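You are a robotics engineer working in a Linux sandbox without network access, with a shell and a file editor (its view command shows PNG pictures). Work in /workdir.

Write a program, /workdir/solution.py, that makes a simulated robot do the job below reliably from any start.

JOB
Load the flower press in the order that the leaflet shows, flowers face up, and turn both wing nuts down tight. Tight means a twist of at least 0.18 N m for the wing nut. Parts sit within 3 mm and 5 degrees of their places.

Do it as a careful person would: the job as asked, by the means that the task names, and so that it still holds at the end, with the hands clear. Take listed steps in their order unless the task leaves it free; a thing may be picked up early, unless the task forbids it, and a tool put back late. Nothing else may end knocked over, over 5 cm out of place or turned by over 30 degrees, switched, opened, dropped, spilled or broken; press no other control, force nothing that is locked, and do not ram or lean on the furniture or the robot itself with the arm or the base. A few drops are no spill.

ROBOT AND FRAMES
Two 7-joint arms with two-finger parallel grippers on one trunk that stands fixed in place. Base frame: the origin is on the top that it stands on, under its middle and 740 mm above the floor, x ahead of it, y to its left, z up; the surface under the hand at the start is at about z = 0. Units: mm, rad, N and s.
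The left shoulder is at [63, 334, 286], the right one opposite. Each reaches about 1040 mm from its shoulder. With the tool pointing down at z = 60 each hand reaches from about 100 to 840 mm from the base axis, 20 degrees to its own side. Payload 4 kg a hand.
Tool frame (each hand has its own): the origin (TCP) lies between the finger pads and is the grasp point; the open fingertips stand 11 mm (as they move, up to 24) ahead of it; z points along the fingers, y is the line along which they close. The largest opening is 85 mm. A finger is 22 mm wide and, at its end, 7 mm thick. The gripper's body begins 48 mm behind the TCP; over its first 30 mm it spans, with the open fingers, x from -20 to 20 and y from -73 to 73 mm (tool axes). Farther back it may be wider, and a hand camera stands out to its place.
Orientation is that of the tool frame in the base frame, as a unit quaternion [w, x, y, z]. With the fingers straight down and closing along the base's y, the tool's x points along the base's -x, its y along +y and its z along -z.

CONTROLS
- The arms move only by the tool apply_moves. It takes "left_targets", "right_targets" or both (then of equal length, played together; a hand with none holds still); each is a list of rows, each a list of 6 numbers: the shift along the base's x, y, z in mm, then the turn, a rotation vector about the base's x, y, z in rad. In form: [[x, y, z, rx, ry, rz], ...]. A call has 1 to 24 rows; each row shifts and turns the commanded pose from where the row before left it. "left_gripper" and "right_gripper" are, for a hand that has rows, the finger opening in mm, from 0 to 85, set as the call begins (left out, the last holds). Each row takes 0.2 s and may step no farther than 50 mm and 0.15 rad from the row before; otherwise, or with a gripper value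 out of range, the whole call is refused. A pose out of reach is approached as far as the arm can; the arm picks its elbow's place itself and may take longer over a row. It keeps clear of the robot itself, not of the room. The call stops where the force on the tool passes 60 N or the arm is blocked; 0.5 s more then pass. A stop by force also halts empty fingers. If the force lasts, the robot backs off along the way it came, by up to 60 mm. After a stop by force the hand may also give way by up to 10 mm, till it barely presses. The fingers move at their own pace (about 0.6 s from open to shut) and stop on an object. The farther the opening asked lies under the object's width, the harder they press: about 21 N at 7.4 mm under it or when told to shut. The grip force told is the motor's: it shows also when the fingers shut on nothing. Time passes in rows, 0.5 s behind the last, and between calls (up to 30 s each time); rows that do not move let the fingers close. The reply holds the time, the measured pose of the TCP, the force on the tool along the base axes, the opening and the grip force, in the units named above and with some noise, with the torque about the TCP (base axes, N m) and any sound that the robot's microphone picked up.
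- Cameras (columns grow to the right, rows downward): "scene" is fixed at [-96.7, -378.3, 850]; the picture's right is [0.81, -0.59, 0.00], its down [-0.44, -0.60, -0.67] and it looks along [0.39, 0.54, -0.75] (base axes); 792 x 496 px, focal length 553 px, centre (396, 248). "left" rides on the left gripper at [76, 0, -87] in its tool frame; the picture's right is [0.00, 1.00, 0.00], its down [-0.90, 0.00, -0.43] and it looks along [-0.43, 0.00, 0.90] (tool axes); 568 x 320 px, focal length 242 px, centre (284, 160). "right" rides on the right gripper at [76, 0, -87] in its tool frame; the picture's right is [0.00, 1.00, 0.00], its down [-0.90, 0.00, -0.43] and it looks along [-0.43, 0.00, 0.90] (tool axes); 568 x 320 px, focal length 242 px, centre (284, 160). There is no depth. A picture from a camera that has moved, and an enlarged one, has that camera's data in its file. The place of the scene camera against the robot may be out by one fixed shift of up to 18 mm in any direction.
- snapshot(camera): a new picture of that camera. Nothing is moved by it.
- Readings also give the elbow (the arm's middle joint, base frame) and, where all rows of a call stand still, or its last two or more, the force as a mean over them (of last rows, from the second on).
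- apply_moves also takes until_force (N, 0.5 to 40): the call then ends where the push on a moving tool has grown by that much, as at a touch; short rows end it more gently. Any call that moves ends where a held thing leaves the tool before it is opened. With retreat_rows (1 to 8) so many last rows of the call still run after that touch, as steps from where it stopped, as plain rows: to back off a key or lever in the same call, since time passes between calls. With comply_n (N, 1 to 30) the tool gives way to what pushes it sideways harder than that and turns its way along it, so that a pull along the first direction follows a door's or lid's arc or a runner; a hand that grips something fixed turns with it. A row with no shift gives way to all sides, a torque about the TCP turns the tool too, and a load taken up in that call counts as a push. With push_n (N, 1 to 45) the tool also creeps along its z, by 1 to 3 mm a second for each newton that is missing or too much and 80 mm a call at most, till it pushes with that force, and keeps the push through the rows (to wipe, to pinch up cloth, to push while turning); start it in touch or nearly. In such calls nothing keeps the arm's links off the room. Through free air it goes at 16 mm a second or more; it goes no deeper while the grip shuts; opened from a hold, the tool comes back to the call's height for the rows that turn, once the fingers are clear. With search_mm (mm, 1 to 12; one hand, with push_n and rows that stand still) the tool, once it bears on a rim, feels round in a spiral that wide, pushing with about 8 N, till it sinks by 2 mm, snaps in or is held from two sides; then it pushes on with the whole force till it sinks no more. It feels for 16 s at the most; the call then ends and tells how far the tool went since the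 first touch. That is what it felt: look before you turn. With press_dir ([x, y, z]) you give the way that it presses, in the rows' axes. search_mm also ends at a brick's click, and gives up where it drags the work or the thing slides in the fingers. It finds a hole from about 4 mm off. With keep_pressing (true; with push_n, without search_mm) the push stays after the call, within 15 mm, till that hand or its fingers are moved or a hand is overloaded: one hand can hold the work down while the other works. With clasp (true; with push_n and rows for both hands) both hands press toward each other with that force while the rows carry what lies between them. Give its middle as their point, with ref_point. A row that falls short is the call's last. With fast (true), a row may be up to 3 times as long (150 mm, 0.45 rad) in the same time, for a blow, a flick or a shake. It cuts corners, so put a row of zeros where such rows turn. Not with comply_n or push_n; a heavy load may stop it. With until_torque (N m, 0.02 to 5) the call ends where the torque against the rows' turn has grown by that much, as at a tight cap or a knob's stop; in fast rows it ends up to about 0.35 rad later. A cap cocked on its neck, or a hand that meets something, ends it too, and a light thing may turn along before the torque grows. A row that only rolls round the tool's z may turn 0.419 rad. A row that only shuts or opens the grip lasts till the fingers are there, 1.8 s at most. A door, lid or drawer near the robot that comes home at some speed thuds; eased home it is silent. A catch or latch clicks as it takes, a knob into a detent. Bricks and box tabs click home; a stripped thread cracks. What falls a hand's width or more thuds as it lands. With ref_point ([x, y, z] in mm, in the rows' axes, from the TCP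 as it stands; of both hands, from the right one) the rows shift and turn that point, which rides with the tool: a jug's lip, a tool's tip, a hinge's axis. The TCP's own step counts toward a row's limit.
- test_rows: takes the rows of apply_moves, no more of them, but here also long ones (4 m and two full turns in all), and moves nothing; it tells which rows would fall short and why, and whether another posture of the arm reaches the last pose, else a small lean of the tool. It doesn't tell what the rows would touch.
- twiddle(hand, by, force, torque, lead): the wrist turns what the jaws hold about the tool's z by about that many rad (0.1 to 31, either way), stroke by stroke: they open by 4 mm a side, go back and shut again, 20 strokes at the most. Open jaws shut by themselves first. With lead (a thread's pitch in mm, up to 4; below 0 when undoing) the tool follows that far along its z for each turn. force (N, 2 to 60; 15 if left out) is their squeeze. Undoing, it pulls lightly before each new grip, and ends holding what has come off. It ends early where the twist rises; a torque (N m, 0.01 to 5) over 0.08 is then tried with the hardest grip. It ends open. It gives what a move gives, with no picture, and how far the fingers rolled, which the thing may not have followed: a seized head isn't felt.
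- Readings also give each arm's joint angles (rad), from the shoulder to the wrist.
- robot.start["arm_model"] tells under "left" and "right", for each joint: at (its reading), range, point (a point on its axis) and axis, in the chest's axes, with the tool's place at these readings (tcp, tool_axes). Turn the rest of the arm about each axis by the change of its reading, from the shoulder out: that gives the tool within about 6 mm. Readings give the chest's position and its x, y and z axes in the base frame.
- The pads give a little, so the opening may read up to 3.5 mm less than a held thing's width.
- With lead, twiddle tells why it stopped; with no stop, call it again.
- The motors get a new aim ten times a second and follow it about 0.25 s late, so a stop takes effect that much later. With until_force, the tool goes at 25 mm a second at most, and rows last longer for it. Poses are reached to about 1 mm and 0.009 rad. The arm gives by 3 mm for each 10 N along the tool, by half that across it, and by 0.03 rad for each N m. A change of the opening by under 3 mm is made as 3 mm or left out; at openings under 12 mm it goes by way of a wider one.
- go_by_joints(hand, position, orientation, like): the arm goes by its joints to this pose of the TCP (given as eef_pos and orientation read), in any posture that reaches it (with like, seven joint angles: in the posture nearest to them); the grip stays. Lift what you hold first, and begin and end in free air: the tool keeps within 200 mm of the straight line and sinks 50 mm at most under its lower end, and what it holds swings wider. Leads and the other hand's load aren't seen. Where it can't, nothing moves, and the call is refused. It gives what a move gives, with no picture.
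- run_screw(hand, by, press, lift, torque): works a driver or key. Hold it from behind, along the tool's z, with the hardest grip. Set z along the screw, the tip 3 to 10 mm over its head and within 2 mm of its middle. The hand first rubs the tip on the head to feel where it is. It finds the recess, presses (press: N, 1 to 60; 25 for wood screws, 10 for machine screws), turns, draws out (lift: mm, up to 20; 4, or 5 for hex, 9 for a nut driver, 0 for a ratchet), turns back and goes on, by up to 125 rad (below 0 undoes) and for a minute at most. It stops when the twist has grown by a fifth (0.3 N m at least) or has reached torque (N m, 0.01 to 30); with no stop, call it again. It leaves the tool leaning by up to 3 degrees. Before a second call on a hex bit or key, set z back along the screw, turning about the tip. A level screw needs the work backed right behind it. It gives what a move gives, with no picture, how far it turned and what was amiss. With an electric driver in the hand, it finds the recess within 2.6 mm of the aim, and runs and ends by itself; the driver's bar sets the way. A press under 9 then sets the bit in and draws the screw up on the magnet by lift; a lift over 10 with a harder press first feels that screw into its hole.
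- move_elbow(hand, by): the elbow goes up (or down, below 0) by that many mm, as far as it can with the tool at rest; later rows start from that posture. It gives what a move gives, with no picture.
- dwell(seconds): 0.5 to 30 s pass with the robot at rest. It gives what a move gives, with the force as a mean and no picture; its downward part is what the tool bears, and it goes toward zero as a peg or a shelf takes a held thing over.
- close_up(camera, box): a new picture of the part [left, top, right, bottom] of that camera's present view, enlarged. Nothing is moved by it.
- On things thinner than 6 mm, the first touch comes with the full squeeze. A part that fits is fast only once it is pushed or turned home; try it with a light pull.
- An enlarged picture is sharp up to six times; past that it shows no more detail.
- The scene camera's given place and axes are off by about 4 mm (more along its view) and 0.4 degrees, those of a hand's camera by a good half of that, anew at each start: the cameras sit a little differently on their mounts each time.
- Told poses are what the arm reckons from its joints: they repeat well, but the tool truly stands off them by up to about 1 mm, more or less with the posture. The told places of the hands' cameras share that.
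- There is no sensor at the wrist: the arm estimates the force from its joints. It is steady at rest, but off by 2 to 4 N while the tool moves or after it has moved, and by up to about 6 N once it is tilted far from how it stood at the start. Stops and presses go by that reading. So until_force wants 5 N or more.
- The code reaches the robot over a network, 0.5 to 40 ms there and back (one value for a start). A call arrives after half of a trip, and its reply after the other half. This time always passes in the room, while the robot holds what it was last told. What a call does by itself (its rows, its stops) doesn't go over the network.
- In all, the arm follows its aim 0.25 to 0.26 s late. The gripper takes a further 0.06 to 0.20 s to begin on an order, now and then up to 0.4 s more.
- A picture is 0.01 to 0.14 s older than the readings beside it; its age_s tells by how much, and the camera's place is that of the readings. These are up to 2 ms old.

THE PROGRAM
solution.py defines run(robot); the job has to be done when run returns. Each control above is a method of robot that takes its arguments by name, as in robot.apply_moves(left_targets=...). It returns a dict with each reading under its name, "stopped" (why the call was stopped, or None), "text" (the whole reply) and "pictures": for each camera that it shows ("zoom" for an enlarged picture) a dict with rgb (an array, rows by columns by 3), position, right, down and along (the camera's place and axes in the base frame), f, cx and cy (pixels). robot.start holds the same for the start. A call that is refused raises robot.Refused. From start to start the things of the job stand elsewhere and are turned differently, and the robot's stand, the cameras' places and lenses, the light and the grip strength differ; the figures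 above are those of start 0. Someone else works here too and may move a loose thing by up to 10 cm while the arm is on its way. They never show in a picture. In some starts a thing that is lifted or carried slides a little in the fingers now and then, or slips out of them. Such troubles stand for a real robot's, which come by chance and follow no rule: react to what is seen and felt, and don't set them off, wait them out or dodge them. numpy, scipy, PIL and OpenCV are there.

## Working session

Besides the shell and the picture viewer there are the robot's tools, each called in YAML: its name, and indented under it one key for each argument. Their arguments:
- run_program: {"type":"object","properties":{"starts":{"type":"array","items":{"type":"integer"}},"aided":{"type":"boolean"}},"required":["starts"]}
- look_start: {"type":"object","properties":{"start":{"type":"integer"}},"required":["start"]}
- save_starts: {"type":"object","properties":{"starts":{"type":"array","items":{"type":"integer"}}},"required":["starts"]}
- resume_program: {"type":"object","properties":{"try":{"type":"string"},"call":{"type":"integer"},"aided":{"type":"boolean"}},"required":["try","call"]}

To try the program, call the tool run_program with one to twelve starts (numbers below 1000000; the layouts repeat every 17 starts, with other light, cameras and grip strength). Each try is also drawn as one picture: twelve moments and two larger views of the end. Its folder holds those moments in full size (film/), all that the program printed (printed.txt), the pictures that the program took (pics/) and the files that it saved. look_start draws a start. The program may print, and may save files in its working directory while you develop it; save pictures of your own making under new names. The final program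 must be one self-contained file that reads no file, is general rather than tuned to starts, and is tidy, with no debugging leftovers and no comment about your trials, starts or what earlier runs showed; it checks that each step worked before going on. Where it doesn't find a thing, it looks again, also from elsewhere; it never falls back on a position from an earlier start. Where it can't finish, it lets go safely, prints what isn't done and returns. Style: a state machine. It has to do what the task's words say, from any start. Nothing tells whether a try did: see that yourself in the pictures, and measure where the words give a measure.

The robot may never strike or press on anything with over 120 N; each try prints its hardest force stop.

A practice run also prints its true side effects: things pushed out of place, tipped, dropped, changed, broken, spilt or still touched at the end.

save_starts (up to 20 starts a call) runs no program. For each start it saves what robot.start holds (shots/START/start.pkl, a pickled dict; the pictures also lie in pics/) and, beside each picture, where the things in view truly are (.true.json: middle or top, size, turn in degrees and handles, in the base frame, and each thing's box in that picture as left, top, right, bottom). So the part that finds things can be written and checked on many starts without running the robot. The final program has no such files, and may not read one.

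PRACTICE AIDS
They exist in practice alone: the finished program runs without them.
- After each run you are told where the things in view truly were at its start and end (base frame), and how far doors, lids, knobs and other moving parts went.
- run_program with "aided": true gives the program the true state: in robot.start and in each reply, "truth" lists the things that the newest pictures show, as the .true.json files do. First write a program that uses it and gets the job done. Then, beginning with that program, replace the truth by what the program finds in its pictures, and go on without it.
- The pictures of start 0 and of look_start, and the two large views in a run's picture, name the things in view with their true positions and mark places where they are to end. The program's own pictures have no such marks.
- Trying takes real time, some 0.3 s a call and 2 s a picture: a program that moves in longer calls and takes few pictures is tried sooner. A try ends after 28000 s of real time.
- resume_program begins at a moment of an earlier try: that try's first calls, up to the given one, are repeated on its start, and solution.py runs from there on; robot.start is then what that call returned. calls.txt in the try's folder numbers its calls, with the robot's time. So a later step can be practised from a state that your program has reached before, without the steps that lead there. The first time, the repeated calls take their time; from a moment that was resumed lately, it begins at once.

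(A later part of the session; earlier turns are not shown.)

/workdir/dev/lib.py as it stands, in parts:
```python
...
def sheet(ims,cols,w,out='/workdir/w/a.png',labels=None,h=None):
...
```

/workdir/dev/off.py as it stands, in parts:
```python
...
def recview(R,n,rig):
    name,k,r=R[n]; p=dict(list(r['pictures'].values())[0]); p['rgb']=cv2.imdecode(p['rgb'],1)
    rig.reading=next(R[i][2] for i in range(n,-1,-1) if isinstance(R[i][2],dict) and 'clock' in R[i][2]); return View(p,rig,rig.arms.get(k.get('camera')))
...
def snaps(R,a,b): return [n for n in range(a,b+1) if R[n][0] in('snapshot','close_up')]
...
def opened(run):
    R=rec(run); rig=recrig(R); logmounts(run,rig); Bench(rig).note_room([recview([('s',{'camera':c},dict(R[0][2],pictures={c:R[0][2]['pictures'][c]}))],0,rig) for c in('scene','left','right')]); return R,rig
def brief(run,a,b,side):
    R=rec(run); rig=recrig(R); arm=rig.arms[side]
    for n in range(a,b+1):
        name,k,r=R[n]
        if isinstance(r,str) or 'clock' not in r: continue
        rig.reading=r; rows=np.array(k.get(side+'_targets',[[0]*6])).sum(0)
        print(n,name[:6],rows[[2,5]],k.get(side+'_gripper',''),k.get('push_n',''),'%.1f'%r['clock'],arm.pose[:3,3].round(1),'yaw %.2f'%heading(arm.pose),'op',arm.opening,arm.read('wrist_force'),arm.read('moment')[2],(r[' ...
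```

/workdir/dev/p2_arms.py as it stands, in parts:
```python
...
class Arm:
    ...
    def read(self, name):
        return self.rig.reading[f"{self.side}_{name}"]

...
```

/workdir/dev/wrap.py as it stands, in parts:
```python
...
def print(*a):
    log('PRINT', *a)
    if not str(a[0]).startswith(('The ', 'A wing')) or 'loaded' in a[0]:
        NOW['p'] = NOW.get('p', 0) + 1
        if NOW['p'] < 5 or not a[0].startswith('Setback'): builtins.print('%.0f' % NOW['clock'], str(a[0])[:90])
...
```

run_program:
  starts: [151,152,153,154,155,156,157,158,159,160,161,162]

```text
start 151: the program ran to its end; ended at 1376 s after 1213 calls; force stops 0; side effects: none; picture: runs/030_start151/film.png
truly, at the start (base frame, mm): press base middle [124.0, 59.0, 30.0], turned -41.0 degrees; vent card middle [372.0, -157.0, 14.0], turned -101.0 degrees; violet blotter middle [214.0, 379.0, 14.0], turned -57.0 degrees; felt pad middle [362.0, 474.0, 14.0], turned -57.0 degrees; daisy blotter middle [286.0, -142.0, 14.0], turned -100.0 degrees; vent card middle [288.0, 426.0, 14.0], turned -57.0 degrees; top board middle [449.0, -168.0, 29.0], turned 67.0 degrees; wing nut middle [204.0, 125.0, 11.0], turned 107.0 degrees; wing nut middle [264.0, 60.0, 11.0], turned -39.0 degrees; slatted rest middle [373.0, -158.0, 6.0], turned -100.0 degrees; flower press leaflet middle [615.0, 200.0, 133.0], turned -79.0 degrees; slatted rest middle [288.0, 426.0, 6.0], turned -57.0 degrees
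truly, at the end (base frame, mm): press base middle [117.0, 50.0, 30.0], turned -46.0 degrees; vent card middle [116.0, 50.0, 18.0], turned 134.0 degrees; violet blotter middle [116.0, 50.0, 22.0], turned -46.0 degrees; felt pad middle [117.0, 50.0, 26.0], turned -46.0 degrees; daisy blotter middle [116.0, 51.0, 30.0], turned 133.0 degrees; top board middle [117.0, 52.0, 53.0], turned 133.0 degrees; wing nut middle [62.0, 108.0, 58.0], turned 129.0 degrees; wing nut middle [172.0, -8.0, 58.0], turned -66.0 degrees
160 Setback: the violet blotter is not where it seemed to be
927 Setback: no wing nut is seen on the post
981 Setback: no wing nut is seen on the post
1035 Setback: no wing nut is seen on the post
1376 The press is loaded and both wing nuts are tight.

start 152: the program ran to its end; ended at 1167 s after 1095 calls; force stops 0; side effects: none; picture: runs/030_start152/film.png
truly, at the start (base frame, mm): press base middle [333.0, 142.0, 30.0], turned -84.0 degrees; vent card middle [425.0, -119.0, 14.0], turned -76.0 degrees; violet blotter middle [223.0, 433.0, 14.0], turned -86.0 degrees; felt pad middle [398.0, 445.0, 14.0], turned -86.0 degrees; daisy blotter middle [340.0, -141.0, 14.0], turned -76.0 degrees; vent card middle [311.0, 439.0, 14.0], turned -86.0 degrees; top board middle [558.0, -115.0, 28.0], turned -37.0 degrees; wing nut middle [192.0, -44.0, 11.0], turned -172.0 degrees; wing nut middle [147.0, 133.0, 11.0], turned 38.0 degrees; slatted rest middle [425.0, -119.0, 6.0], turned -76.0 degrees; flower press leaflet middle [615.0, 200.0, 133.0], turned -79.0 degrees; slatted rest middle [311.0, 439.0, 6.0], turned -86.0 degrees
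truly, at the end (base frame, mm): press base middle [322.0, 147.0, 30.0], turned -95.0 degrees; vent card middle [323.0, 146.0, 18.0], turned -95.0 degrees; violet blotter middle [321.0, 147.0, 22.0], turned -95.0 degrees; felt pad middle [322.0, 148.0, 26.0], turned 85.0 degrees; daisy blotter middle [322.0, 146.0, 30.0], turned 85.0 degrees; top board middle [322.0, 147.0, 53.0], turned -95.0 degrees; wing nut middle [315.0, 67.0, 58.0], turned 174.0 degrees; wing nut middle [329.0, 226.0, 58.0], turned 118.0 degrees
1167 The press is loaded and both wing nuts are tight.

start 153: the program ran to its end; ended at 1211 s after 1071 calls; force stops 0; side effects: none; picture: runs/030_start153/film.png
truly, at the start (base frame, mm): press base middle [193.0, 173.0, 30.0], turned 134.0 degrees; vent card middle [383.0, -128.0, 14.0], turned -67.0 degrees; violet blotter middle [176.0, 389.0, 14.0], turned -58.0 degrees; felt pad middle [324.0, 484.0, 14.0], turned -58.0 degrees; daisy blotter middle [302.0, -163.0, 14.0], turned -67.0 degrees; vent card middle [250.0, 437.0, 14.0], turned -58.0 degrees; top board middle [477.0, -197.0, 26.0], turned -87.0 degrees; wing nut middle [128.0, 93.0, 11.0], turned -70.0 degrees; wing nut middle [249.0, 1.0, 11.0], turned -29.0 degrees; flower press leaflet middle [607.0, 185.0, 133.0], turned -82.0 degrees; slatted rest middle [383.0, -128.0, 6.0], turned -67.0 degrees; slatted rest middle [250.0, 437.0, 6.0], turned -58.0 degrees
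truly, at the end (base frame, mm): press base middle [193.0, 173.0, 30.0], turned 134.0 degrees; vent card middle [194.0, 172.0, 18.0], turned -46.0 degrees; violet blotter middle [194.0, 173.0, 22.0], turned -47.0 degrees; felt pad middle [193.0, 172.0, 26.0], turned -46.0 degrees; daisy blotter middle [194.0, 172.0, 30.0], turned 134.0 degrees; vent card middle [192.0, 173.0, 34.0], turned -46.0 degrees; top board middle [193.0, 173.0, 53.0], turned -47.0 degrees; wing nut middle [138.0, 231.0, 58.0], turned -64.0 degrees; wing nut middle [249.0, 115.0, 58.0], turned 130.0 degrees
330 Setback: the top board is not where it seemed to be
1212 The press is loaded and both wing nuts are tight.

start 154: the program ran to its end; ended at 1298 s after 1201 calls; force stops 0; side effects: none; picture: runs/030_start154/film.png
truly, at the start (base frame, mm): press base middle [341.0, 76.0, 30.0], turned -79.0 degrees; vent card middle [428.0, -190.0, 14.0], turned -82.0 degrees; violet blotter middle [231.0, 371.0, 14.0], turned -78.0 degrees; felt pad middle [403.0, 407.0, 14.0], turned -78.0 degrees; daisy blotter middle [341.0, -202.0, 14.0], turned -82.0 degrees; vent card middle [317.0, 389.0, 14.0], turned -78.0 degrees; top board middle [565.0, -227.0, 28.0], turned -62.0 degrees; wing nut middle [178.0, 150.0, 11.0], turned 164.0 degrees; wing nut middle [277.0, -60.0, 11.0], turned -40.0 degrees; flower press leaflet middle [615.0, 129.0, 133.0], turned -79.0 degrees; slatted rest middle [428.0, -190.0, 6.0], turned -82.0 degrees; slatted rest middle [317.0, 389.0, 6.0], turned -78.0 degrees
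truly, at the end (base frame, mm): press base middle [334.0, 74.0, 30.0], turned -82.0 degrees; vent card middle [333.0, 74.0, 18.0], turned -82.0 degrees; violet blotter middle [333.0, 73.0, 22.0], turned -82.0 degrees; felt pad middle [333.0, 74.0, 26.0], turned -82.0 degrees; daisy blotter middle [333.0, 74.0, 30.0], turned 98.0 degrees; vent card middle [333.0, 74.0, 34.0], turned -82.0 degrees; top board middle [335.0, 74.0, 53.0], turned -82.0 degrees; wing nut middle [322.0, 153.0, 58.0], turned 77.0 degrees; wing nut middle [345.0, -5.0, 58.0], turned -81.0 degrees; teal letter middle [136.0, 657.0, 42.0], turned -83.0 degrees; wooden bird middle [295.0, 729.0, 22.0], turned -67.0 degrees
251 Setback: the left hand stopped in row 4 (left hand): the held thing left the tool
277 Setback: the left hand stopped in row 5 (left hand): the held thing left the tool
306 Setback: the left hand stopped in row 7 (left hand): the held thing left the tool
866 Setback: the right hand stopped in row 5 (right hand): the held thing left the tool
1298 The press is loaded and both wing nuts are tight.

start 155: the program ran to its end; ended at 1102 s after 1044 calls; force stops 0; side effects: none; picture: runs/030_start155/film.png
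truly, at the start (base frame, mm): press base middle [341.0, 146.0, 30.0], turned -79.0 degrees; vent card middle [424.0, -114.0, 14.0], turned -84.0 degrees; violet blotter middle [186.0, 400.0, 14.0], turned -62.0 degrees; felt pad middle [341.0, 484.0, 14.0], turned -62.0 degrees; daisy blotter middle [336.0, -123.0, 14.0], turned -84.0 degrees; vent card middle [264.0, 442.0, 14.0], turned -62.0 degrees; top board middle [560.0, -105.0, 25.0], turned 130.0 degrees; wing nut middle [182.0, 83.0, 11.0], turned 151.0 degrees; wing nut middle [214.0, -16.0, 11.0], turned 72.0 degrees; flower press leaflet middle [615.0, 199.0, 133.0], turned -79.0 degrees; slatted rest middle [424.0, -114.0, 6.0], turned -84.0 degrees; slatted rest middle [264.0, 442.0, 6.0], turned -62.0 degrees
truly, at the end (base frame, mm): press base middle [330.0, 149.0, 30.0], turned -85.0 degrees; vent card middle [330.0, 149.0, 18.0], turned 95.0 degrees; violet blotter middle [330.0, 149.0, 22.0], turned -85.0 degrees; felt pad middle [330.0, 150.0, 26.0], turned 95.0 degrees; vent card middle [330.0, 148.0, 34.0], turned -85.0 degrees; top board middle [331.0, 148.0, 53.0], turned 95.0 degrees; wing nut middle [337.0, 69.0, 58.0], turned 114.0 degrees; wing nut middle [324.0, 229.0, 58.0], turned 120.0 degrees
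1102 The press is loaded and both wing nuts are tight.

start 156: the program ran to its end; ended at 1814 s after 1598 calls; force stops 0; side effects: none; picture: runs/030_start156/film.png
truly, at the start (base frame, mm): press base middle [328.0, 64.0, 30.0], turned -85.0 degrees; vent card middle [445.0, -205.0, 14.0], turned -93.0 degrees; violet blotter middle [220.0, 375.0, 14.0], turned -85.0 degrees; felt pad middle [396.0, 390.0, 14.0], turned -85.0 degrees; daisy blotter middle [357.0, -199.0, 14.0], turned -93.0 degrees; vent card middle [308.0, 382.0, 14.0], turned -85.0 degrees; top board middle [536.0, -300.0, 26.0], turned 58.0 degrees; wing nut middle [143.0, 146.0, 11.0], turned 176.0 degrees; wing nut middle [125.0, -65.0, 11.0], turned -105.0 degrees; flower press leaflet middle [615.0, 129.0, 133.0], turned -79.0 degrees; slatted rest middle [445.0, -205.0, 6.0], turned -93.0 degrees; slatted rest middle [308.0, 382.0, 6.0], turned -85.0 degrees
truly, at the end (base frame, mm): press base middle [323.0, 61.0, 30.0], turned -90.0 degrees; vent card middle [323.0, 61.0, 18.0], turned 90.0 degrees; violet blotter middle [322.0, 61.0, 22.0], turned -90.0 degrees; felt pad middle [322.0, 61.0, 26.0], turned 90.0 degrees; daisy blotter middle [323.0, 60.0, 30.0], turned 90.0 degrees; top board middle [323.0, 60.0, 53.0], turned -90.0 degrees; wing nut middle [323.0, -19.0, 58.0], turned 106.0 degrees; wing nut middle [322.0, 141.0, 58.0], turned -166.0 degrees; teal letter middle [136.0, 657.0, 42.0], turned -83.0 degrees
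150 Setback: the fingers did not close on the violet blotter as they should
188 Setback: the fingers did not close on the violet blotter as they should
223 Setback: the fingers did not close on the violet blotter as they should
259 Setback: a finger meets something beside the violet blotter
1814 The press is loaded and both wing nuts are tight.

start 157: the program ran to its end; ended at 1126 s after 1028 calls; force stops 0; side effects: none; picture: runs/030_start157/film.png
truly, at the start (base frame, mm): press base middle [377.0, -30.0, 30.0], turned -79.0 degrees; vent card middle [423.0, -334.0, 14.0], turned -60.0 degrees; violet blotter middle [178.0, 197.0, 14.0], turned -60.0 degrees; felt pad middle [331.0, 284.0, 14.0], turned -60.0 degrees; daisy blotter middle [347.0, -378.0, 14.0], turned -60.0 degrees; vent card middle [254.0, 240.0, 14.0], turned -60.0 degrees; top board middle [475.0, -272.0, 29.0], turned 134.0 degrees; wing nut middle [230.0, -144.0, 11.0], turned 113.0 degrees; wing nut middle [296.0, -221.0, 11.0], turned 47.0 degrees; flower press leaflet middle [650.0, 23.0, 133.0], turned -79.0 degrees; slatted rest middle [423.0, -334.0, 6.0], turned -60.0 degrees
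truly, at the end (base frame, mm): press base middle [367.0, -32.0, 30.0], turned -87.0 degrees; vent card middle [367.0, -32.0, 18.0], turned -87.0 degrees; violet blotter middle [367.0, -31.0, 22.0], turned -87.0 degrees; felt pad middle [366.0, -32.0, 26.0], turned -87.0 degrees; vent card middle [366.0, -32.0, 34.0], turned -87.0 degrees; top board middle [368.0, -32.0, 53.0], turned 93.0 degrees; wing nut middle [372.0, -112.0, 58.0], turned 177.0 degrees; wing nut middle [362.0, 47.0, 58.0], turned 104.0 degrees; pink letter middle [235.0, 645.0, 42.0], turned -73.0 degrees; teal letter middle [172.0, 551.0, 42.0], turned -83.0 degrees; wooden bird middle [331.0, 623.0, 22.0], turned -67.0 degrees
105 Setback: the vent card has left the fingers
1126 The press is loaded and both wing nuts are tight.

start 158: the program ran to its end; ended at 1153 s after 1058 calls; force stops 0; side effects: none; picture: runs/030_start158/film.png
truly, at the start (base frame, mm): press base middle [323.0, 128.0, 30.0], turned -81.0 degrees; vent card middle [401.0, -136.0, 14.0], turned -84.0 degrees; violet blotter middle [198.0, 458.0, 14.0], turned -91.0 degrees; felt pad middle [374.0, 453.0, 14.0], turned -91.0 degrees; daisy blotter middle [313.0, -145.0, 14.0], turned -84.0 degrees; vent card middle [286.0, 455.0, 14.0], turned -91.0 degrees; top board middle [541.0, -203.0, 27.0], turned 110.0 degrees; wing nut middle [184.0, 194.0, 11.0], turned -169.0 degrees; wing nut middle [172.0, 102.0, 11.0], turned 116.0 degrees; slatted rest middle [401.0, -136.0, 6.0], turned -84.0 degrees; flower press leaflet middle [615.0, 200.0, 133.0], turned -79.0 degrees; slatted rest middle [286.0, 455.0, 6.0], turned -91.0 degrees
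truly, at the end (base frame, mm): press base middle [311.0, 121.0, 30.0], turned -90.0 degrees; vent card middle [312.0, 121.0, 18.0], turned 90.0 degrees; violet blotter middle [311.0, 121.0, 22.0], turned -90.0 degrees; felt pad middle [311.0, 122.0, 26.0], turned -90.0 degrees; daisy blotter middle [312.0, 121.0, 30.0], turned 90.0 degrees; top board middle [312.0, 120.0, 53.0], turned 90.0 degrees; wing nut middle [311.0, 201.0, 58.0], turned -62.0 degrees; wing nut middle [311.0, 41.0, 58.0], turned 103.0 degrees; slatted rest middle [286.0, 455.0, 6.0], turned -91.0 degrees
730 Setback: the fingers did not close on the wing nut as they should
1153 The press is loaded and both wing nuts are tight.

start 159: the program ran to its end; ended at 1158 s after 1089 calls; force stops 0; side effects: none; picture: runs/030_start159/film.png
truly, at the start (base frame, mm): press base middle [341.0, 76.0, 30.0], turned -79.0 degrees; vent card middle [255.0, -182.0, 14.0], turned -79.0 degrees; violet blotter middle [247.0, 374.0, 14.0], turned -80.0 degrees; felt pad middle [421.0, 405.0, 14.0], turned -80.0 degrees; daisy blotter middle [169.0, -199.0, 14.0], turned -79.0 degrees; vent card middle [334.0, 389.0, 14.0], turned -80.0 degrees; top board middle [350.0, -239.0, 27.0], turned 99.0 degrees; wing nut middle [177.0, 121.0, 11.0], turned -67.0 degrees; wing nut middle [202.0, -9.0, 11.0], turned 82.0 degrees; flower press leaflet middle [615.0, 129.0, 133.0], turned -79.0 degrees; slatted rest middle [255.0, -182.0, 6.0], turned -79.0 degrees; slatted rest middle [334.0, 389.0, 6.0], turned -80.0 degrees
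truly, at the end (base frame, mm): press base middle [333.0, 79.0, 30.0], turned -86.0 degrees; violet blotter middle [333.0, 78.0, 22.0], turned -86.0 degrees; felt pad middle [332.0, 79.0, 26.0], turned 94.0 degrees; vent card middle [333.0, 78.0, 18.0], turned -86.0 degrees; top board middle [333.0, 80.0, 53.0], turned -86.0 degrees; wing nut middle [339.0, -1.0, 58.0], turned -87.0 degrees; wing nut middle [327.0, 159.0, 58.0], turned 90.0 degrees; teal letter middle [136.0, 657.0, 42.0], turned -83.0 degrees; wooden bird middle [295.0, 729.0, 22.0], turned -67.0 degrees
362 Setback: the fingers did not close on the wing nut as they should
1158 The press is loaded and both wing nuts are tight.

start 160: the program ran to its end; ended at 1281 s after 1188 calls; force stops 0; side effects: none; picture: runs/030_start160/film.png
truly, at the start (base frame, mm): press base middle [341.0, 76.0, 30.0], turned -79.0 degrees; vent card middle [355.0, -239.0, 14.0], turned -76.0 degrees; violet blotter middle [259.0, 350.0, 14.0], turned -66.0 degrees; felt pad middle [420.0, 422.0, 14.0], turned -66.0 degrees; daisy blotter middle [269.0, -260.0, 14.0], turned -76.0 degrees; vent card middle [339.0, 386.0, 14.0], turned -66.0 degrees; top board middle [479.0, -209.0, 29.0], turned -33.0 degrees; wing nut middle [182.0, 152.0, 11.0], turned 27.0 degrees; wing nut middle [211.0, -46.0, 11.0], turned 123.0 degrees; flower press leaflet middle [615.0, 129.0, 133.0], turned -79.0 degrees; slatted rest middle [355.0, -239.0, 6.0], turned -76.0 degrees; slatted rest middle [339.0, 386.0, 6.0], turned -66.0 degrees
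truly, at the end (base frame, mm): press base middle [338.0, 73.0, 30.0], turned -81.0 degrees; vent card middle [338.0, 73.0, 18.0], turned -81.0 degrees; violet blotter middle [338.0, 73.0, 22.0], turned -81.0 degrees; felt pad middle [337.0, 73.0, 26.0], turned 99.0 degrees; daisy blotter middle [337.0, 72.0, 30.0], turned -81.0 degrees; top board middle [338.0, 73.0, 53.0], turned -81.0 degrees; wing nut middle [351.0, -6.0, 58.0], turned 104.0 degrees; wing nut middle [325.0, 152.0, 58.0], turned -165.0 degrees; teal letter middle [136.0, 657.0, 42.0], turned -83.0 degrees; slatted rest middle [355.0, -239.0, 6.0], turned -76.0 degrees
171 Setback: the right hand stopped in row 4 (right hand): the held thing left the tool
364 Setback: the left hand stopped in row 7 (left hand): the held thing left the tool
443 Setback: the right hand stopped in row 4 (right hand): the held thing left the tool
1281 The press is loaded and both wing nuts are tight.

start 161: the program ran to its end; ended at 1106 s after 1030 calls; force stops 0; side effects: none; picture: runs/030_start161/film.png
truly, at the start (base frame, mm): press base middle [377.0, -30.0, 30.0], turned -79.0 degrees; vent card middle [415.0, -331.0, 14.0], turned -69.0 degrees; violet blotter middle [183.0, 211.0, 14.0], turned -58.0 degrees; felt pad middle [331.0, 305.0, 14.0], turned -58.0 degrees; daisy blotter middle [333.0, -363.0, 14.0], turned -69.0 degrees; vent card middle [257.0, 258.0, 14.0], turned -58.0 degrees; top board middle [521.0, -323.0, 29.0], turned 105.0 degrees; wing nut middle [266.0, -133.0, 11.0], turned 12.0 degrees; wing nut middle [202.0, 38.0, 11.0], turned 134.0 degrees; slatted rest middle [415.0, -331.0, 6.0], turned -69.0 degrees; flower press leaflet middle [650.0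, 23.0, 133.0], turned -79.0 degrees; slatted rest middle [257.0, 258.0, 6.0], turned -58.0 degrees
truly, at the end (base frame, mm): press base middle [370.0, -28.0, 30.0], turned -80.0 degrees; vent card middle [370.0, -28.0, 18.0], turned -80.0 degrees; violet blotter middle [370.0, -28.0, 22.0], turned -80.0 degrees; felt pad middle [370.0, -27.0, 26.0], turned 100.0 degrees; daisy blotter middle [371.0, -28.0, 30.0], turned -80.0 degrees; top board middle [370.0, -27.0, 53.0], turned 99.0 degrees; wing nut middle [357.0, 51.0, 58.0], turned -180.0 degrees; wing nut middle [384.0, -106.0, 58.0], turned 104.0 degrees; pink letter middle [235.0, 645.0, 42.0], turned -73.0 degrees; teal letter middle [172.0, 551.0, 42.0], turned -83.0 degrees; wooden bird middle [331.0, 623.0, 22.0], turned -67.0 degrees; purple letter middle [145.0, 638.0, 42.0], turned -76.0 degrees
1106 The press is loaded and both wing nuts are tight.

start 162: the program ran to its end; ended at 1334 s after 1207 calls; force stops 0; side effects: none; picture: runs/030_start162/film.png
truly, at the start (base frame, mm): press base middle [341.0, 76.0, 30.0], turned -79.0 degrees; vent card middle [405.0, -208.0, 14.0], turned -74.0 degrees; violet blotter middle [240.0, 350.0, 14.0], turned -67.0 degrees; felt pad middle [402.0, 418.0, 14.0], turned -67.0 degrees; daisy blotter middle [321.0, -231.0, 14.0], turned -74.0 degrees; vent card middle [321.0, 384.0, 14.0], turned -67.0 degrees; top board middle [492.0, -260.0, 27.0], turned -82.0 degrees; wing nut middle [216.0, -63.0, 11.0], turned -88.0 degrees; wing nut middle [161.0, -36.0, 11.0], turned 153.0 degrees; flower press leaflet middle [615.0, 129.0, 133.0], turned -79.0 degrees; slatted rest middle [405.0, -208.0, 6.0], turned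 -74.0 degrees; slatted rest middle [321.0, 384.0, 6.0], turned -67.0 degrees
truly, at the end (base frame, mm): press base middle [345.0, 80.0, 30.0], turned -83.0 degrees; violet blotter middle [345.0, 79.0, 22.0], turned -83.0 degrees; felt pad middle [345.0, 79.0, 26.0], turned -83.0 degrees; daisy blotter middle [345.0, 80.0, 30.0], turned 97.0 degrees; vent card middle [345.0, 80.0, 18.0], turned -83.0 degrees; top board middle [345.0, 80.0, 53.0], turned -83.0 degrees; wing nut middle [335.0, 159.0, 58.0], turned 7.0 degrees; wing nut middle [355.0, 1.0, 58.0], turned 173.0 degrees; teal letter middle [136.0, 657.0, 42.0], turned -83.0 degrees
114 Setback: the right hand stopped in row 3 (right hand): the held thing left the tool
190 Setback: the right hand stopped in row 5 (right hand): the held thing left the tool
305 Setback: the left hand stopped in row 5 (left hand): the held thing left the tool
419 Setback: a finger meets something beside the vent card
1334 The press is loaded and both wing nuts are tight.
```

```bash
cd /workdir; grep -v "STATE" runs/030_start156/log.txt | cut -c1-190 | grep -v -E "leaflet|STOP.*changed by" | sed -n 18,175p
```

```text
 104  136 seat -0.39 -5.87 [0.7, -0.8, 1.9]
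 107  138 press 1.00 0.11 [327.83  64.63   0.67] 95.30 False False
 107  138 inspect 0.96 True [ 0.33 -0.27  1.28 -0.    0.    0.  ]
 107  138 PRINT The vent card is in the press.
 107  138 choose violet blotter [224.53 373.43  10.  ] True 0.92 right violet blotter 0 0 0.20 68
 114  144 measure violet blotter 0.92 0.24 [219.18 375.75  12.  ] [95.07  0.  ] True
 114  144 grip right violet blotter 0 0 0.20 68
 117  146 measure violet blotter 0.88 0.11 [220.9  375.    15.78] [94.88  1.44] True
 119  149 down -0.26 0.58
 120  150 PRINT Setback: the fingers did not close on the violet blotter as they should
 130  162 survey [327.83  64.63   0.67] ('felt', [395.0, 391.0], 1.0, True) ('top ', [537.0, -297.0], 1.0, True) ('wing', [144.0, 148.0], 1.0, True) ('dais', [359.0, -198.0], 0.98, True) ('w
 130  162 choose violet blotter [244.71 379.2   10.  ] True 2.63 right violet blotter 0 0 0.20 63
 139  177 measure violet blotter 0.91 0.20 [248.57 379.75  12.  ] [97.21  0.  ] True
 139  177 grip right violet blotter 0 0 0.20 63
 142  180 measure violet blotter 0.91 0.13 [248.75 379.5   12.  ] [97.22  0.  ] True
 147  185 spread 6.10
 148  187 down 5.90 6.07
 149  188 PRINT Setback: the fingers did not close on the violet blotter as they should
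 159  200 survey [327.83  64.63   0.67] ('vent', [319.0, 388.0], 1.0, True) ('felt', [395.0, 390.0], 1.0, True) ('dais', [358.0, -198.0], 1.0, True) ('top ', [537.0, -297.0], 1.0, True) ('wi
 159  200 choose violet blotter [252.62 382.54  10.  ] True 3.85 right violet blotter -12 0 0.35 59
 168  213 measure violet blotter 0.91 0.18 [255.43 382.04  12.  ] [97.13  0.  ] True
 168  213 grip right violet blotter -24 0 0.20 68
 171  216 measure violet blotter 0.73 0.15 [255.95 382.08  12.  ] [97.16  0.  ] True
 175  221 spread 4.50
 176  222 down 4.50 4.68
 177  223 PRINT Setback: the fingers did not close on the violet blotter as they should
 187  235 survey [327.83  64.63   0.67] ('felt', [395.0, 391.0], 1.0, True) ('dais', [359.0, -199.0], 1.0, True) ('top ', [537.0, -298.0], 1.0, True) ('wing', [127.0, -63.0], 1.0, True) ('wi
 187  235 choose violet blotter [273.65 386.8   10.  ] True 5.27 right violet blotter 0 0 0.35 68
 196  249 measure violet blotter 0.76 0.18 [275.1  386.79  12.  ] [101.04   0.  ] True
 196  249 grip right violet blotter -12 0 0.65 63
 200  253 measure violet blotter 0.68 0.17 [274.78 387.4   12.  ] [101.4   0. ] True
 204  258 spread 6.60
 205  259 down 6.30 6.36
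 205  259 PRINT Setback: a finger meets something beside the violet blotter
 214  270 survey [327.83  64.63   0.67] ('felt', [395.0, 391.0], 1.0, True) ('dais', [358.0, -199.0], 1.0, True) ('top ', [538.0, -296.0], 1.0, True) ('wing', [143.0, 148.0], 0.97, True) ('w
 214  270 choose violet blotter [273.98 386.8   10.  ] True 6.27 right violet blotter 0 0 0.35 68
 223  284 measure violet blotter 0.80 0.20 [275.31 386.78  12.  ] [101.2   0. ] True
 223  284 grip right violet blotter -12 0 0.65 63
 228  291 PRINT Setback: the right hand falls short by 17 mm
 237  302 survey [327.83  64.63   0.67] ('felt', [395.0, 391.0], 1.0, True) ('dais', [360.0, -198.0], 1.0, True) ('top ', [539.0, -296.0], 1.0, True) ('wing', [148.0, 146.0], 1.0, True) ('wi
 237  302 choose violet blotter [274.18 386.8   10.  ] True 7.27 right violet blotter 0 0 0.35 68
 246  315 measure violet blotter 0.80 0.16 [274.47 387.32  15.5 ] [101.19   1.88] True
 246  315 grip right violet blotter 0 0 0.20 68
 249  318 measure violet blotter 0.61 0.18 [275.39 386.67  12.  ] [101.15   0.  ] True
 255  324 spread 4.20
 256  325 down 4.70 4.94
 257  327 PRINT Setback: the fingers did not close on the violet blotter as they should
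 267  338 survey [327.83  64.63   0.67] ('felt', [413.0, 397.0], 1.0, True) ('dais', [360.0, -198.0], 1.0, True) ('top ', [538.0, -296.0], 1.0, True) ('wing', [143.0, 148.0], 1.0, True) ('wi
 267  338 choose violet blotter [298.25 393.57  10.  ] True 7.49 left violet blotter 0 0 0 68
 274  346 measure violet blotter 0.96 0.12 [300.74 393.2   12.  ] [101.92   0.  ] True
 274  346 grip left violet blotter 0 0 0 59
 277  348 measure violet blotter 0.83 0.07 [300.76 393.21  12.  ] [102.04   0.  ] True
 282  353 spread 7.17
 283  354 down 7.37 7.43
 283  354 PRINT Setback: a finger meets something beside the violet blotter
 289  358 survey [327.83  64.63   0.67] ('felt', [413.0, 397.0], 1.0, True) ('wing', [146.0, 149.0], 1.0, True) ('dais', [358.0, -199.0], 1.0, True) ('top ', [537.0, -297.0], 1.0, True) ('wi
 289  358 choose violet blotter [298.7  392.77  10.  ] True 8.66 left violet blotter 12 0 0 68
 297  367 measure violet blotter 0.98 0.13 [298.34 393.03  12.  ] [102.28   0.  ] True
 297  367 grip left violet blotter 12 0 0 63
 300  370 measure violet blotter 0.92 0.08 [298.55 392.76  12.  ] [102.27   0.  ] True
 305  375 spread 6.57
 306  376 down 6.47 6.49
 306  376 PRINT Setback: a finger meets something beside the violet blotter
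 312  380 survey [327.83  64.63   0.67] ('felt', [412.0, 397.0], 1.0, True) ('dais', [358.0, -199.0], 1.0, True) ('top ', [537.0, -297.0], 1.0, True) ('wing', [145.0, 144.0], 1.0, True) ('wi
 312  380 choose violet blotter [295.83 392.57  10.  ] True 9.73 right violet blotter 12 0 0.35 68
 321  394 measure violet blotter 0.94 0.21 [298.73 392.49  12.  ] [102.43   0.  ] True
 321  394 grip right violet blotter -24 0 0.50 59
 330  413 drag [39.06  8.61 -0.  ] [37.37  7.61 -0.42] [-6.7, -2.3, 13.7]
 344  430 measure violet blotter 0.80 0.27 [317.09 395.94  12.  ] [101.84   0.  ] True
 344  430 grip right violet blotter -24 0 0.65 63
 348  434 measure violet blotter 0.78 0.24 [317.05 395.67  12.  ] [101.88   0.  ] True
 352  438 spread 6.60
 353  440 down 6.30 6.38
 353  440 PRINT Setback: a finger meets something beside the violet blotter
 364  452 survey [327.83  64.63   0.67] ('felt', [430.0, 399.0], 1.0, True) ('dais', [360.0, -199.0], 1.0, True) ('top ', [539.0, -298.0], 1.0, True) ('wing', [144.0, 146.0], 1.0, True) ('wi
 364  452 choose violet blotter [317.   395.75  10.  ] True 7.89 left violet blotter 24 0 0 68
 371  462 measure violet blotter 0.94 0.09 [316.38 396.86  12.  ] [101.65   0.  ] True
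 371  462 grip left violet blotter 0 0 0 59
 374  465 measure violet blotter 0.85 0.09 [316.75 396.84  12.  ] [101.71   0.  ] True
 378  469 spread 7.27
 379  470 down 7.37 7.44
 379  470 PRINT Setback: a finger meets something beside the violet blotter
 385  474 survey [327.83  64.63   0.67] ('felt', [429.0, 399.0], 1.0, True) ('dais', [359.0, -199.0], 1.0, True) ('top ', [537.0, -298.0], 1.0, True) ('wing', [143.0, 146.0], 1.0, True) ('wi
 385  474 choose violet blotter [317.18 395.75  10.  ] True 8.93 left violet blotter 24 0 0 68
 392  483 measure violet blotter 0.94 0.11 [315.7  396.83  12.  ] [101.58   0.  ] True
 392  483 grip left violet blotter -12 3.14 0 59
 396  492 drag [-39.19  -8.03   0.  ] [-28.2   -8.63  -0.32] [-0.4, -9.7, 17.4]
 406  504 measure violet blotter 0.90 0.13 [303.18 395.86  12.  ] [100.89   0.  ] True
 406  504 grip left violet blotter -24 3.14 0.20 63
 409  506 measure violet blotter 0.90 0.06 [303.77 395.98  12.  ] [100.7   0. ] True
 411  509 down 0.20 0.75
 412  511 closed 54.00
 414  512 hold 0.99 0.09 1.38 [-0.2  -0.47 -0.51  0.   -0.01  0.01]
 417  516 hold 1.00 0.09 1.55 [ 0.26 -0.22  0.94 -0.    0.01  0.  ]
 419  519 hold 0.98 0.08 0.32 [ 0.02  0.01 -0.09 -0.    0.    0.  ]
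 419  519 press 0.99 0.14 [327.29  63.78  -0.06] 95.26 False False
 422  521 hold 0.96 0.09 0.23 [-0.06 -0.02  0.09 -0.   -0.   -0.  ]
 427  526 in (0, 0) 0.42 [-0.38  0.1  49.36 -0.45  0.26 -0.17] [-0.8, -0.5, 0.6]
 428  526 hold 1.00 0.08 0.11 [-0.   -0.02  0.06 -0.    0.   -0.  ]
 429  528 seat -0.63 -4.00 [-1.4, 0.2, 0.3]
 432  530 press 1.00 0.41 [328.01  64.62   0.22] 95.21 False False
 432  530 inspect 0.98 True [-0.51 -0.11  2.39 -0.    0.    0.  ]
 432  530 PRINT The violet blotter is in the press.
 432  530 choose felt pad [429.68 400.75  10.  ] True 1.23 left felt pad 0 3.14 0 68
 439  539 measure felt pad 0.95 0.09 [427.57 398.91  12.  ] [101.81   0.  ] True
 439  539 grip left felt pad 0 3.14 0 59
 442  542 measure felt pad 0.91 0.08 [427.64 398.92  12.  ] [101.78   0.  ] True
 446  547 spread 7.67
 447  548 down 7.67 7.74
 447  548 PRINT Setback: a finger meets something beside the felt pad
 455  557 survey [328.01  64.62   0.22] ('vent', [369.0, 403.0], 1.0, True) ('felt', [429.0, 399.0], 1.0, True) ('dais', [359.0, -199.0], 1.0, True) ('top ', [537.0, -298.0], 1.0, True) ('wi
 455  557 choose felt pad [428.58 399.14  10.  ] True 2.46 left felt pad 12 0 0 68
 463  567 measure felt pad 0.95 0.11 [426.8 398.7  12. ] [101.8   0. ] True
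 463  567 grip left felt pad 12 0 0 59
 466  570 measure felt pad 0.85 0.07 [426.98 398.62  12.  ] [101.71   0.  ] True
 472  576 spread 7.67
 473  577 down 7.47 7.55
 473  577 PRINT Setback: a finger meets something beside the felt pad
 479  582 survey [328.01  64.62   0.22] ('vent', [369.0, 402.0], 1.0, True) ('felt', [429.0, 400.0], 1.0, True) ('wing', [125.0, -59.0], 1.0, True) ('dais', [359.0, -200.0], 1.0, True) ('top
 479  582 choose felt pad [428.71 399.79  10.  ] True 3.62 left felt pad 0 0 0 68
 486  591 measure felt pad 0.95 0.10 [427.3  398.78  14.42] [101.89   5.76] True
 486  591 grip left felt pad 0 0 0 68
 490  601 drag [38.94  8.22 -0.  ] [36.1   7.39 -3.12] [-6.3, -0.9, 15.7]
 497  606 measure felt pad 0.93 0.09 [461.74 405.15  12.  ] [97.77  0.  ] True
 497  606 grip left felt pad 0 0 0 59
 500  609 measure felt pad 0.78 0.09 [462.05 405.22  12.  ] [97.87  0.  ] True
 504  613 spread 7.57
 505  614 down 7.47 7.48
 505  614 PRINT Setback: a finger meets something beside the felt pad
 511  620 survey [328.01  64.62   0.22] ('vent', [404.0, 412.0], 1.0, True) ('felt', [463.0, 406.0], 1.0, True) ('wing', [127.0, -57.0], 1.0, True) ('dais', [359.0, -199.0], 1.0, True) ('top
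 511  620 choose felt pad [462.94 406.44  10.  ] True 2.46 left felt pad 12 0 0 68
 518  629 measure felt pad 0.94 0.09 [461.51 404.69  12.  ] [97.77  0.  ] True
 518  629 grip left felt pad 12 0 0 59
 521  631 measure felt pad 0.96 0.08 [461.46 404.94  12.  ] [97.78  0.  ] True
 525  636 spread 7.67
 526  637 down 7.47 7.54
 526  637 PRINT Setback: a finger meets something beside the felt pad
 532  641 survey [328.01  64.62   0.22] ('vent', [403.0, 412.0], 1.0, True) ('felt', [463.0, 405.0], 1.0, True) ('dais', [359.0, -200.0], 1.0, True) ('top ', [536.0, -299.0], 1.0, True) ('wi
 532  641 choose felt pad [462.81 405.46  10.  ] True 3.62 left felt pad 0 0 0 68
 539  651 measure felt pad 0.94 0.08 [461.37 404.98  12.  ] [97.73  0.  ] True
 539  651 grip left felt pad 24 0 0 63
 543  660 drag [39.64  5.38 -0.  ] [39.23  5.92 -0.42] [-6.3, -0.9, 14.5]
 550  666 measure felt pad 0.93 0.11 [493.24 410.76  12.  ] [90.69  0.  ] True
 550  666 grip left felt pad 0 0 0 63
 553  669 measure felt pad 0.89 0.09 [492.91 410.72  12.  ] [90.8  0. ] True
 557  674 spread 6.77
 558  675 down 6.97 7.02
 558  675 PRINT Setback: a finger meets something beside the felt pad
 564  681 survey [328.01  64.62   0.22] ('vent', [436.0, 422.0], 1.0, True) ('felt', [495.0, 412.0], 1.0, True) ('dais', [359.0, -199.0], 1.0, True) ('top ', [537.0, -298.0], 1.0, True) ('wi
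 564  681 choose felt pad [494.79 411.84  10.  ] True 2.49 left felt pad 12 0 0 68
 571  690 measure felt pad 0.95 0.10 [493.96 410.58  12.  ] [90.9  0. ] True
 571  690 grip left felt pad 12 0 0 59
 574  693 measure felt pad 0.89 0.06 [493.58 410.71  12.  ] [90.87  0.  ] True
 578  698 spread 7.77
 579  699 down 7.67 7.69
 579  699 PRINT Setback: a finger meets something beside the felt pad
 585  704 survey [328.01  64.62   0.22] ('vent', [436.0, 423.0], 1.0, True) ('felt', [494.0, 412.0], 1.0, True) ('dais', [359.0, -200.0], 1.0, True) ('top ', [536.0, -299.0], 1.0, True) ('wi
 585  704 choose felt pad [494.26 412.01  10.  ] True 3.65 left felt pad 0 0 0 68
```

```bash
cd /workdir && python3 - <<'E'
exec(open('dev/off.py').read())
brief('030_start156',112,124,'right')
brief('030_start156',142,152,'right')
R,rig=opened('030_start156')
S=[n for n in snaps(R,109,145) if R[n][1]['camera']=='right']
print(S)
sheet([recview(R,n,rig).rgb for n in S[:9]],3,568,labels=S)
E
```

```text
113 apply_ [-0.7  0. ]   144.2 [312.4 347.  127.1] yaw 1.65 op 66.9 [-0.4, -0.1, 0.9] -0.01 
115 apply_ [2.4  0.01] 68.0  145.6 [219.5 371.5 130.4] yaw 1.65 op 66.9 [0.7, -0.3, 0.9] 0.06 
116 apply_ [-58.9    0.01]   146.5 [219.2 371.7  71.6] yaw 1.66 op 66.9 [0.0, -0.1, 1.3] 0.03 
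118 apply_ [-12.75  -0.01]   147.4 [220.4 370.3  58.4] yaw 1.66 op 66.9 [-0.3, 0.3, 1.0] 0.0 
119 apply_ [-21.54  -0.  ]   149.0 [220.7 371.   36.6] yaw 1.65 op 66.9 [-0.5, 0.4, 2.0] 0.05 
120 apply_ [0. 0.] 0.0  150.5 [220.6 372.5  41.1] yaw 1.66 op 0.0 [0.5, -0.7, 5.6] 0.08 
121 apply_ [1.68 0.  ]   151.4 [220.6 372.5  41.1] yaw 1.66 op 0.0 [0.4, -0.2, 4.1] 0.09 
122 apply_ [0. 0.] 47.0  152.9 [220.3 372.5  41.3] yaw 1.66 op 47.7 [0.5, 0.2, 0.5] 0.04 
123 apply_ [88.7  0. ]   154.4 [220.1 371.2 127.6] yaw 1.66 op 47.1 [1.8, 1.4, -0.1] 0.11 
124 apply_ [102.58  -0.97] 85.0  157.1 [379.1 175.8 230. ] yaw 0.68 op 85.2 [0.1, -0.4, 0.1] -0.12 
143 apply_ [-20.1  -0. ]   180.9 [249.1 375.3  50.9] yaw 1.69 op 63.3 [1.1, 0.0, 0.7] -0.06 
144 apply_ [0.6  0.01]   181.6 [249.2 374.9  51.5] yaw 1.70 op 63.3 [0.1, -0.7, 0.7] -0.09 
145 apply_ [-22.  -0.]   183.3 [249.7 376.2  35.6] yaw 1.70 op 63.3 [-0.2, -0.6, 1.9] -0.01 stopped in row 5 (right h
146 apply_ [0. 0.] 83.0  184.2 [249.7 376.2  35.4] yaw 1.70 op 83.1 [-0.3, -1.1, 1.5] -0.12 
147 apply_ [0. 0.] 63.0  185.4 [249.8 376.3  35.6] yaw 1.70 op 63.6 [0.0, -0.8, 1.8] -0.09 
148 apply_ [-6.1  0. ]   186.6 [249.4 376.6  35.4] yaw 1.70 op 63.6 [0.8, -1.2, 1.7] 0.04 stopped in row 2 (right h
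149 apply_ [0. 0.] 0.0  187.9 [249.2 377.7  41.5] yaw 1.70 op 0.0 [-1.5, -0.5, 7.0] -0.01 
150 apply_ [2.1 0. ]   188.8 [249.2 377.6  41.6] yaw 1.70 op 0.0 [-0.6, 0.8, 4.4] -0.01 
151 apply_ [0. 0.] 47.0  190.5 [249.2 377.6  41.2] yaw 1.70 op 47.1 [0.0, 0.1, 2.1] -0.02 
152 apply_ [88.8  0. ]   191.8 [249.3 376.3 125.5] yaw 1.70 op 47.1 [0.9, -0.1, 0.3] 0.0 
[110, 112, 114, 117, 130, 135, 137, 139, 142]
```

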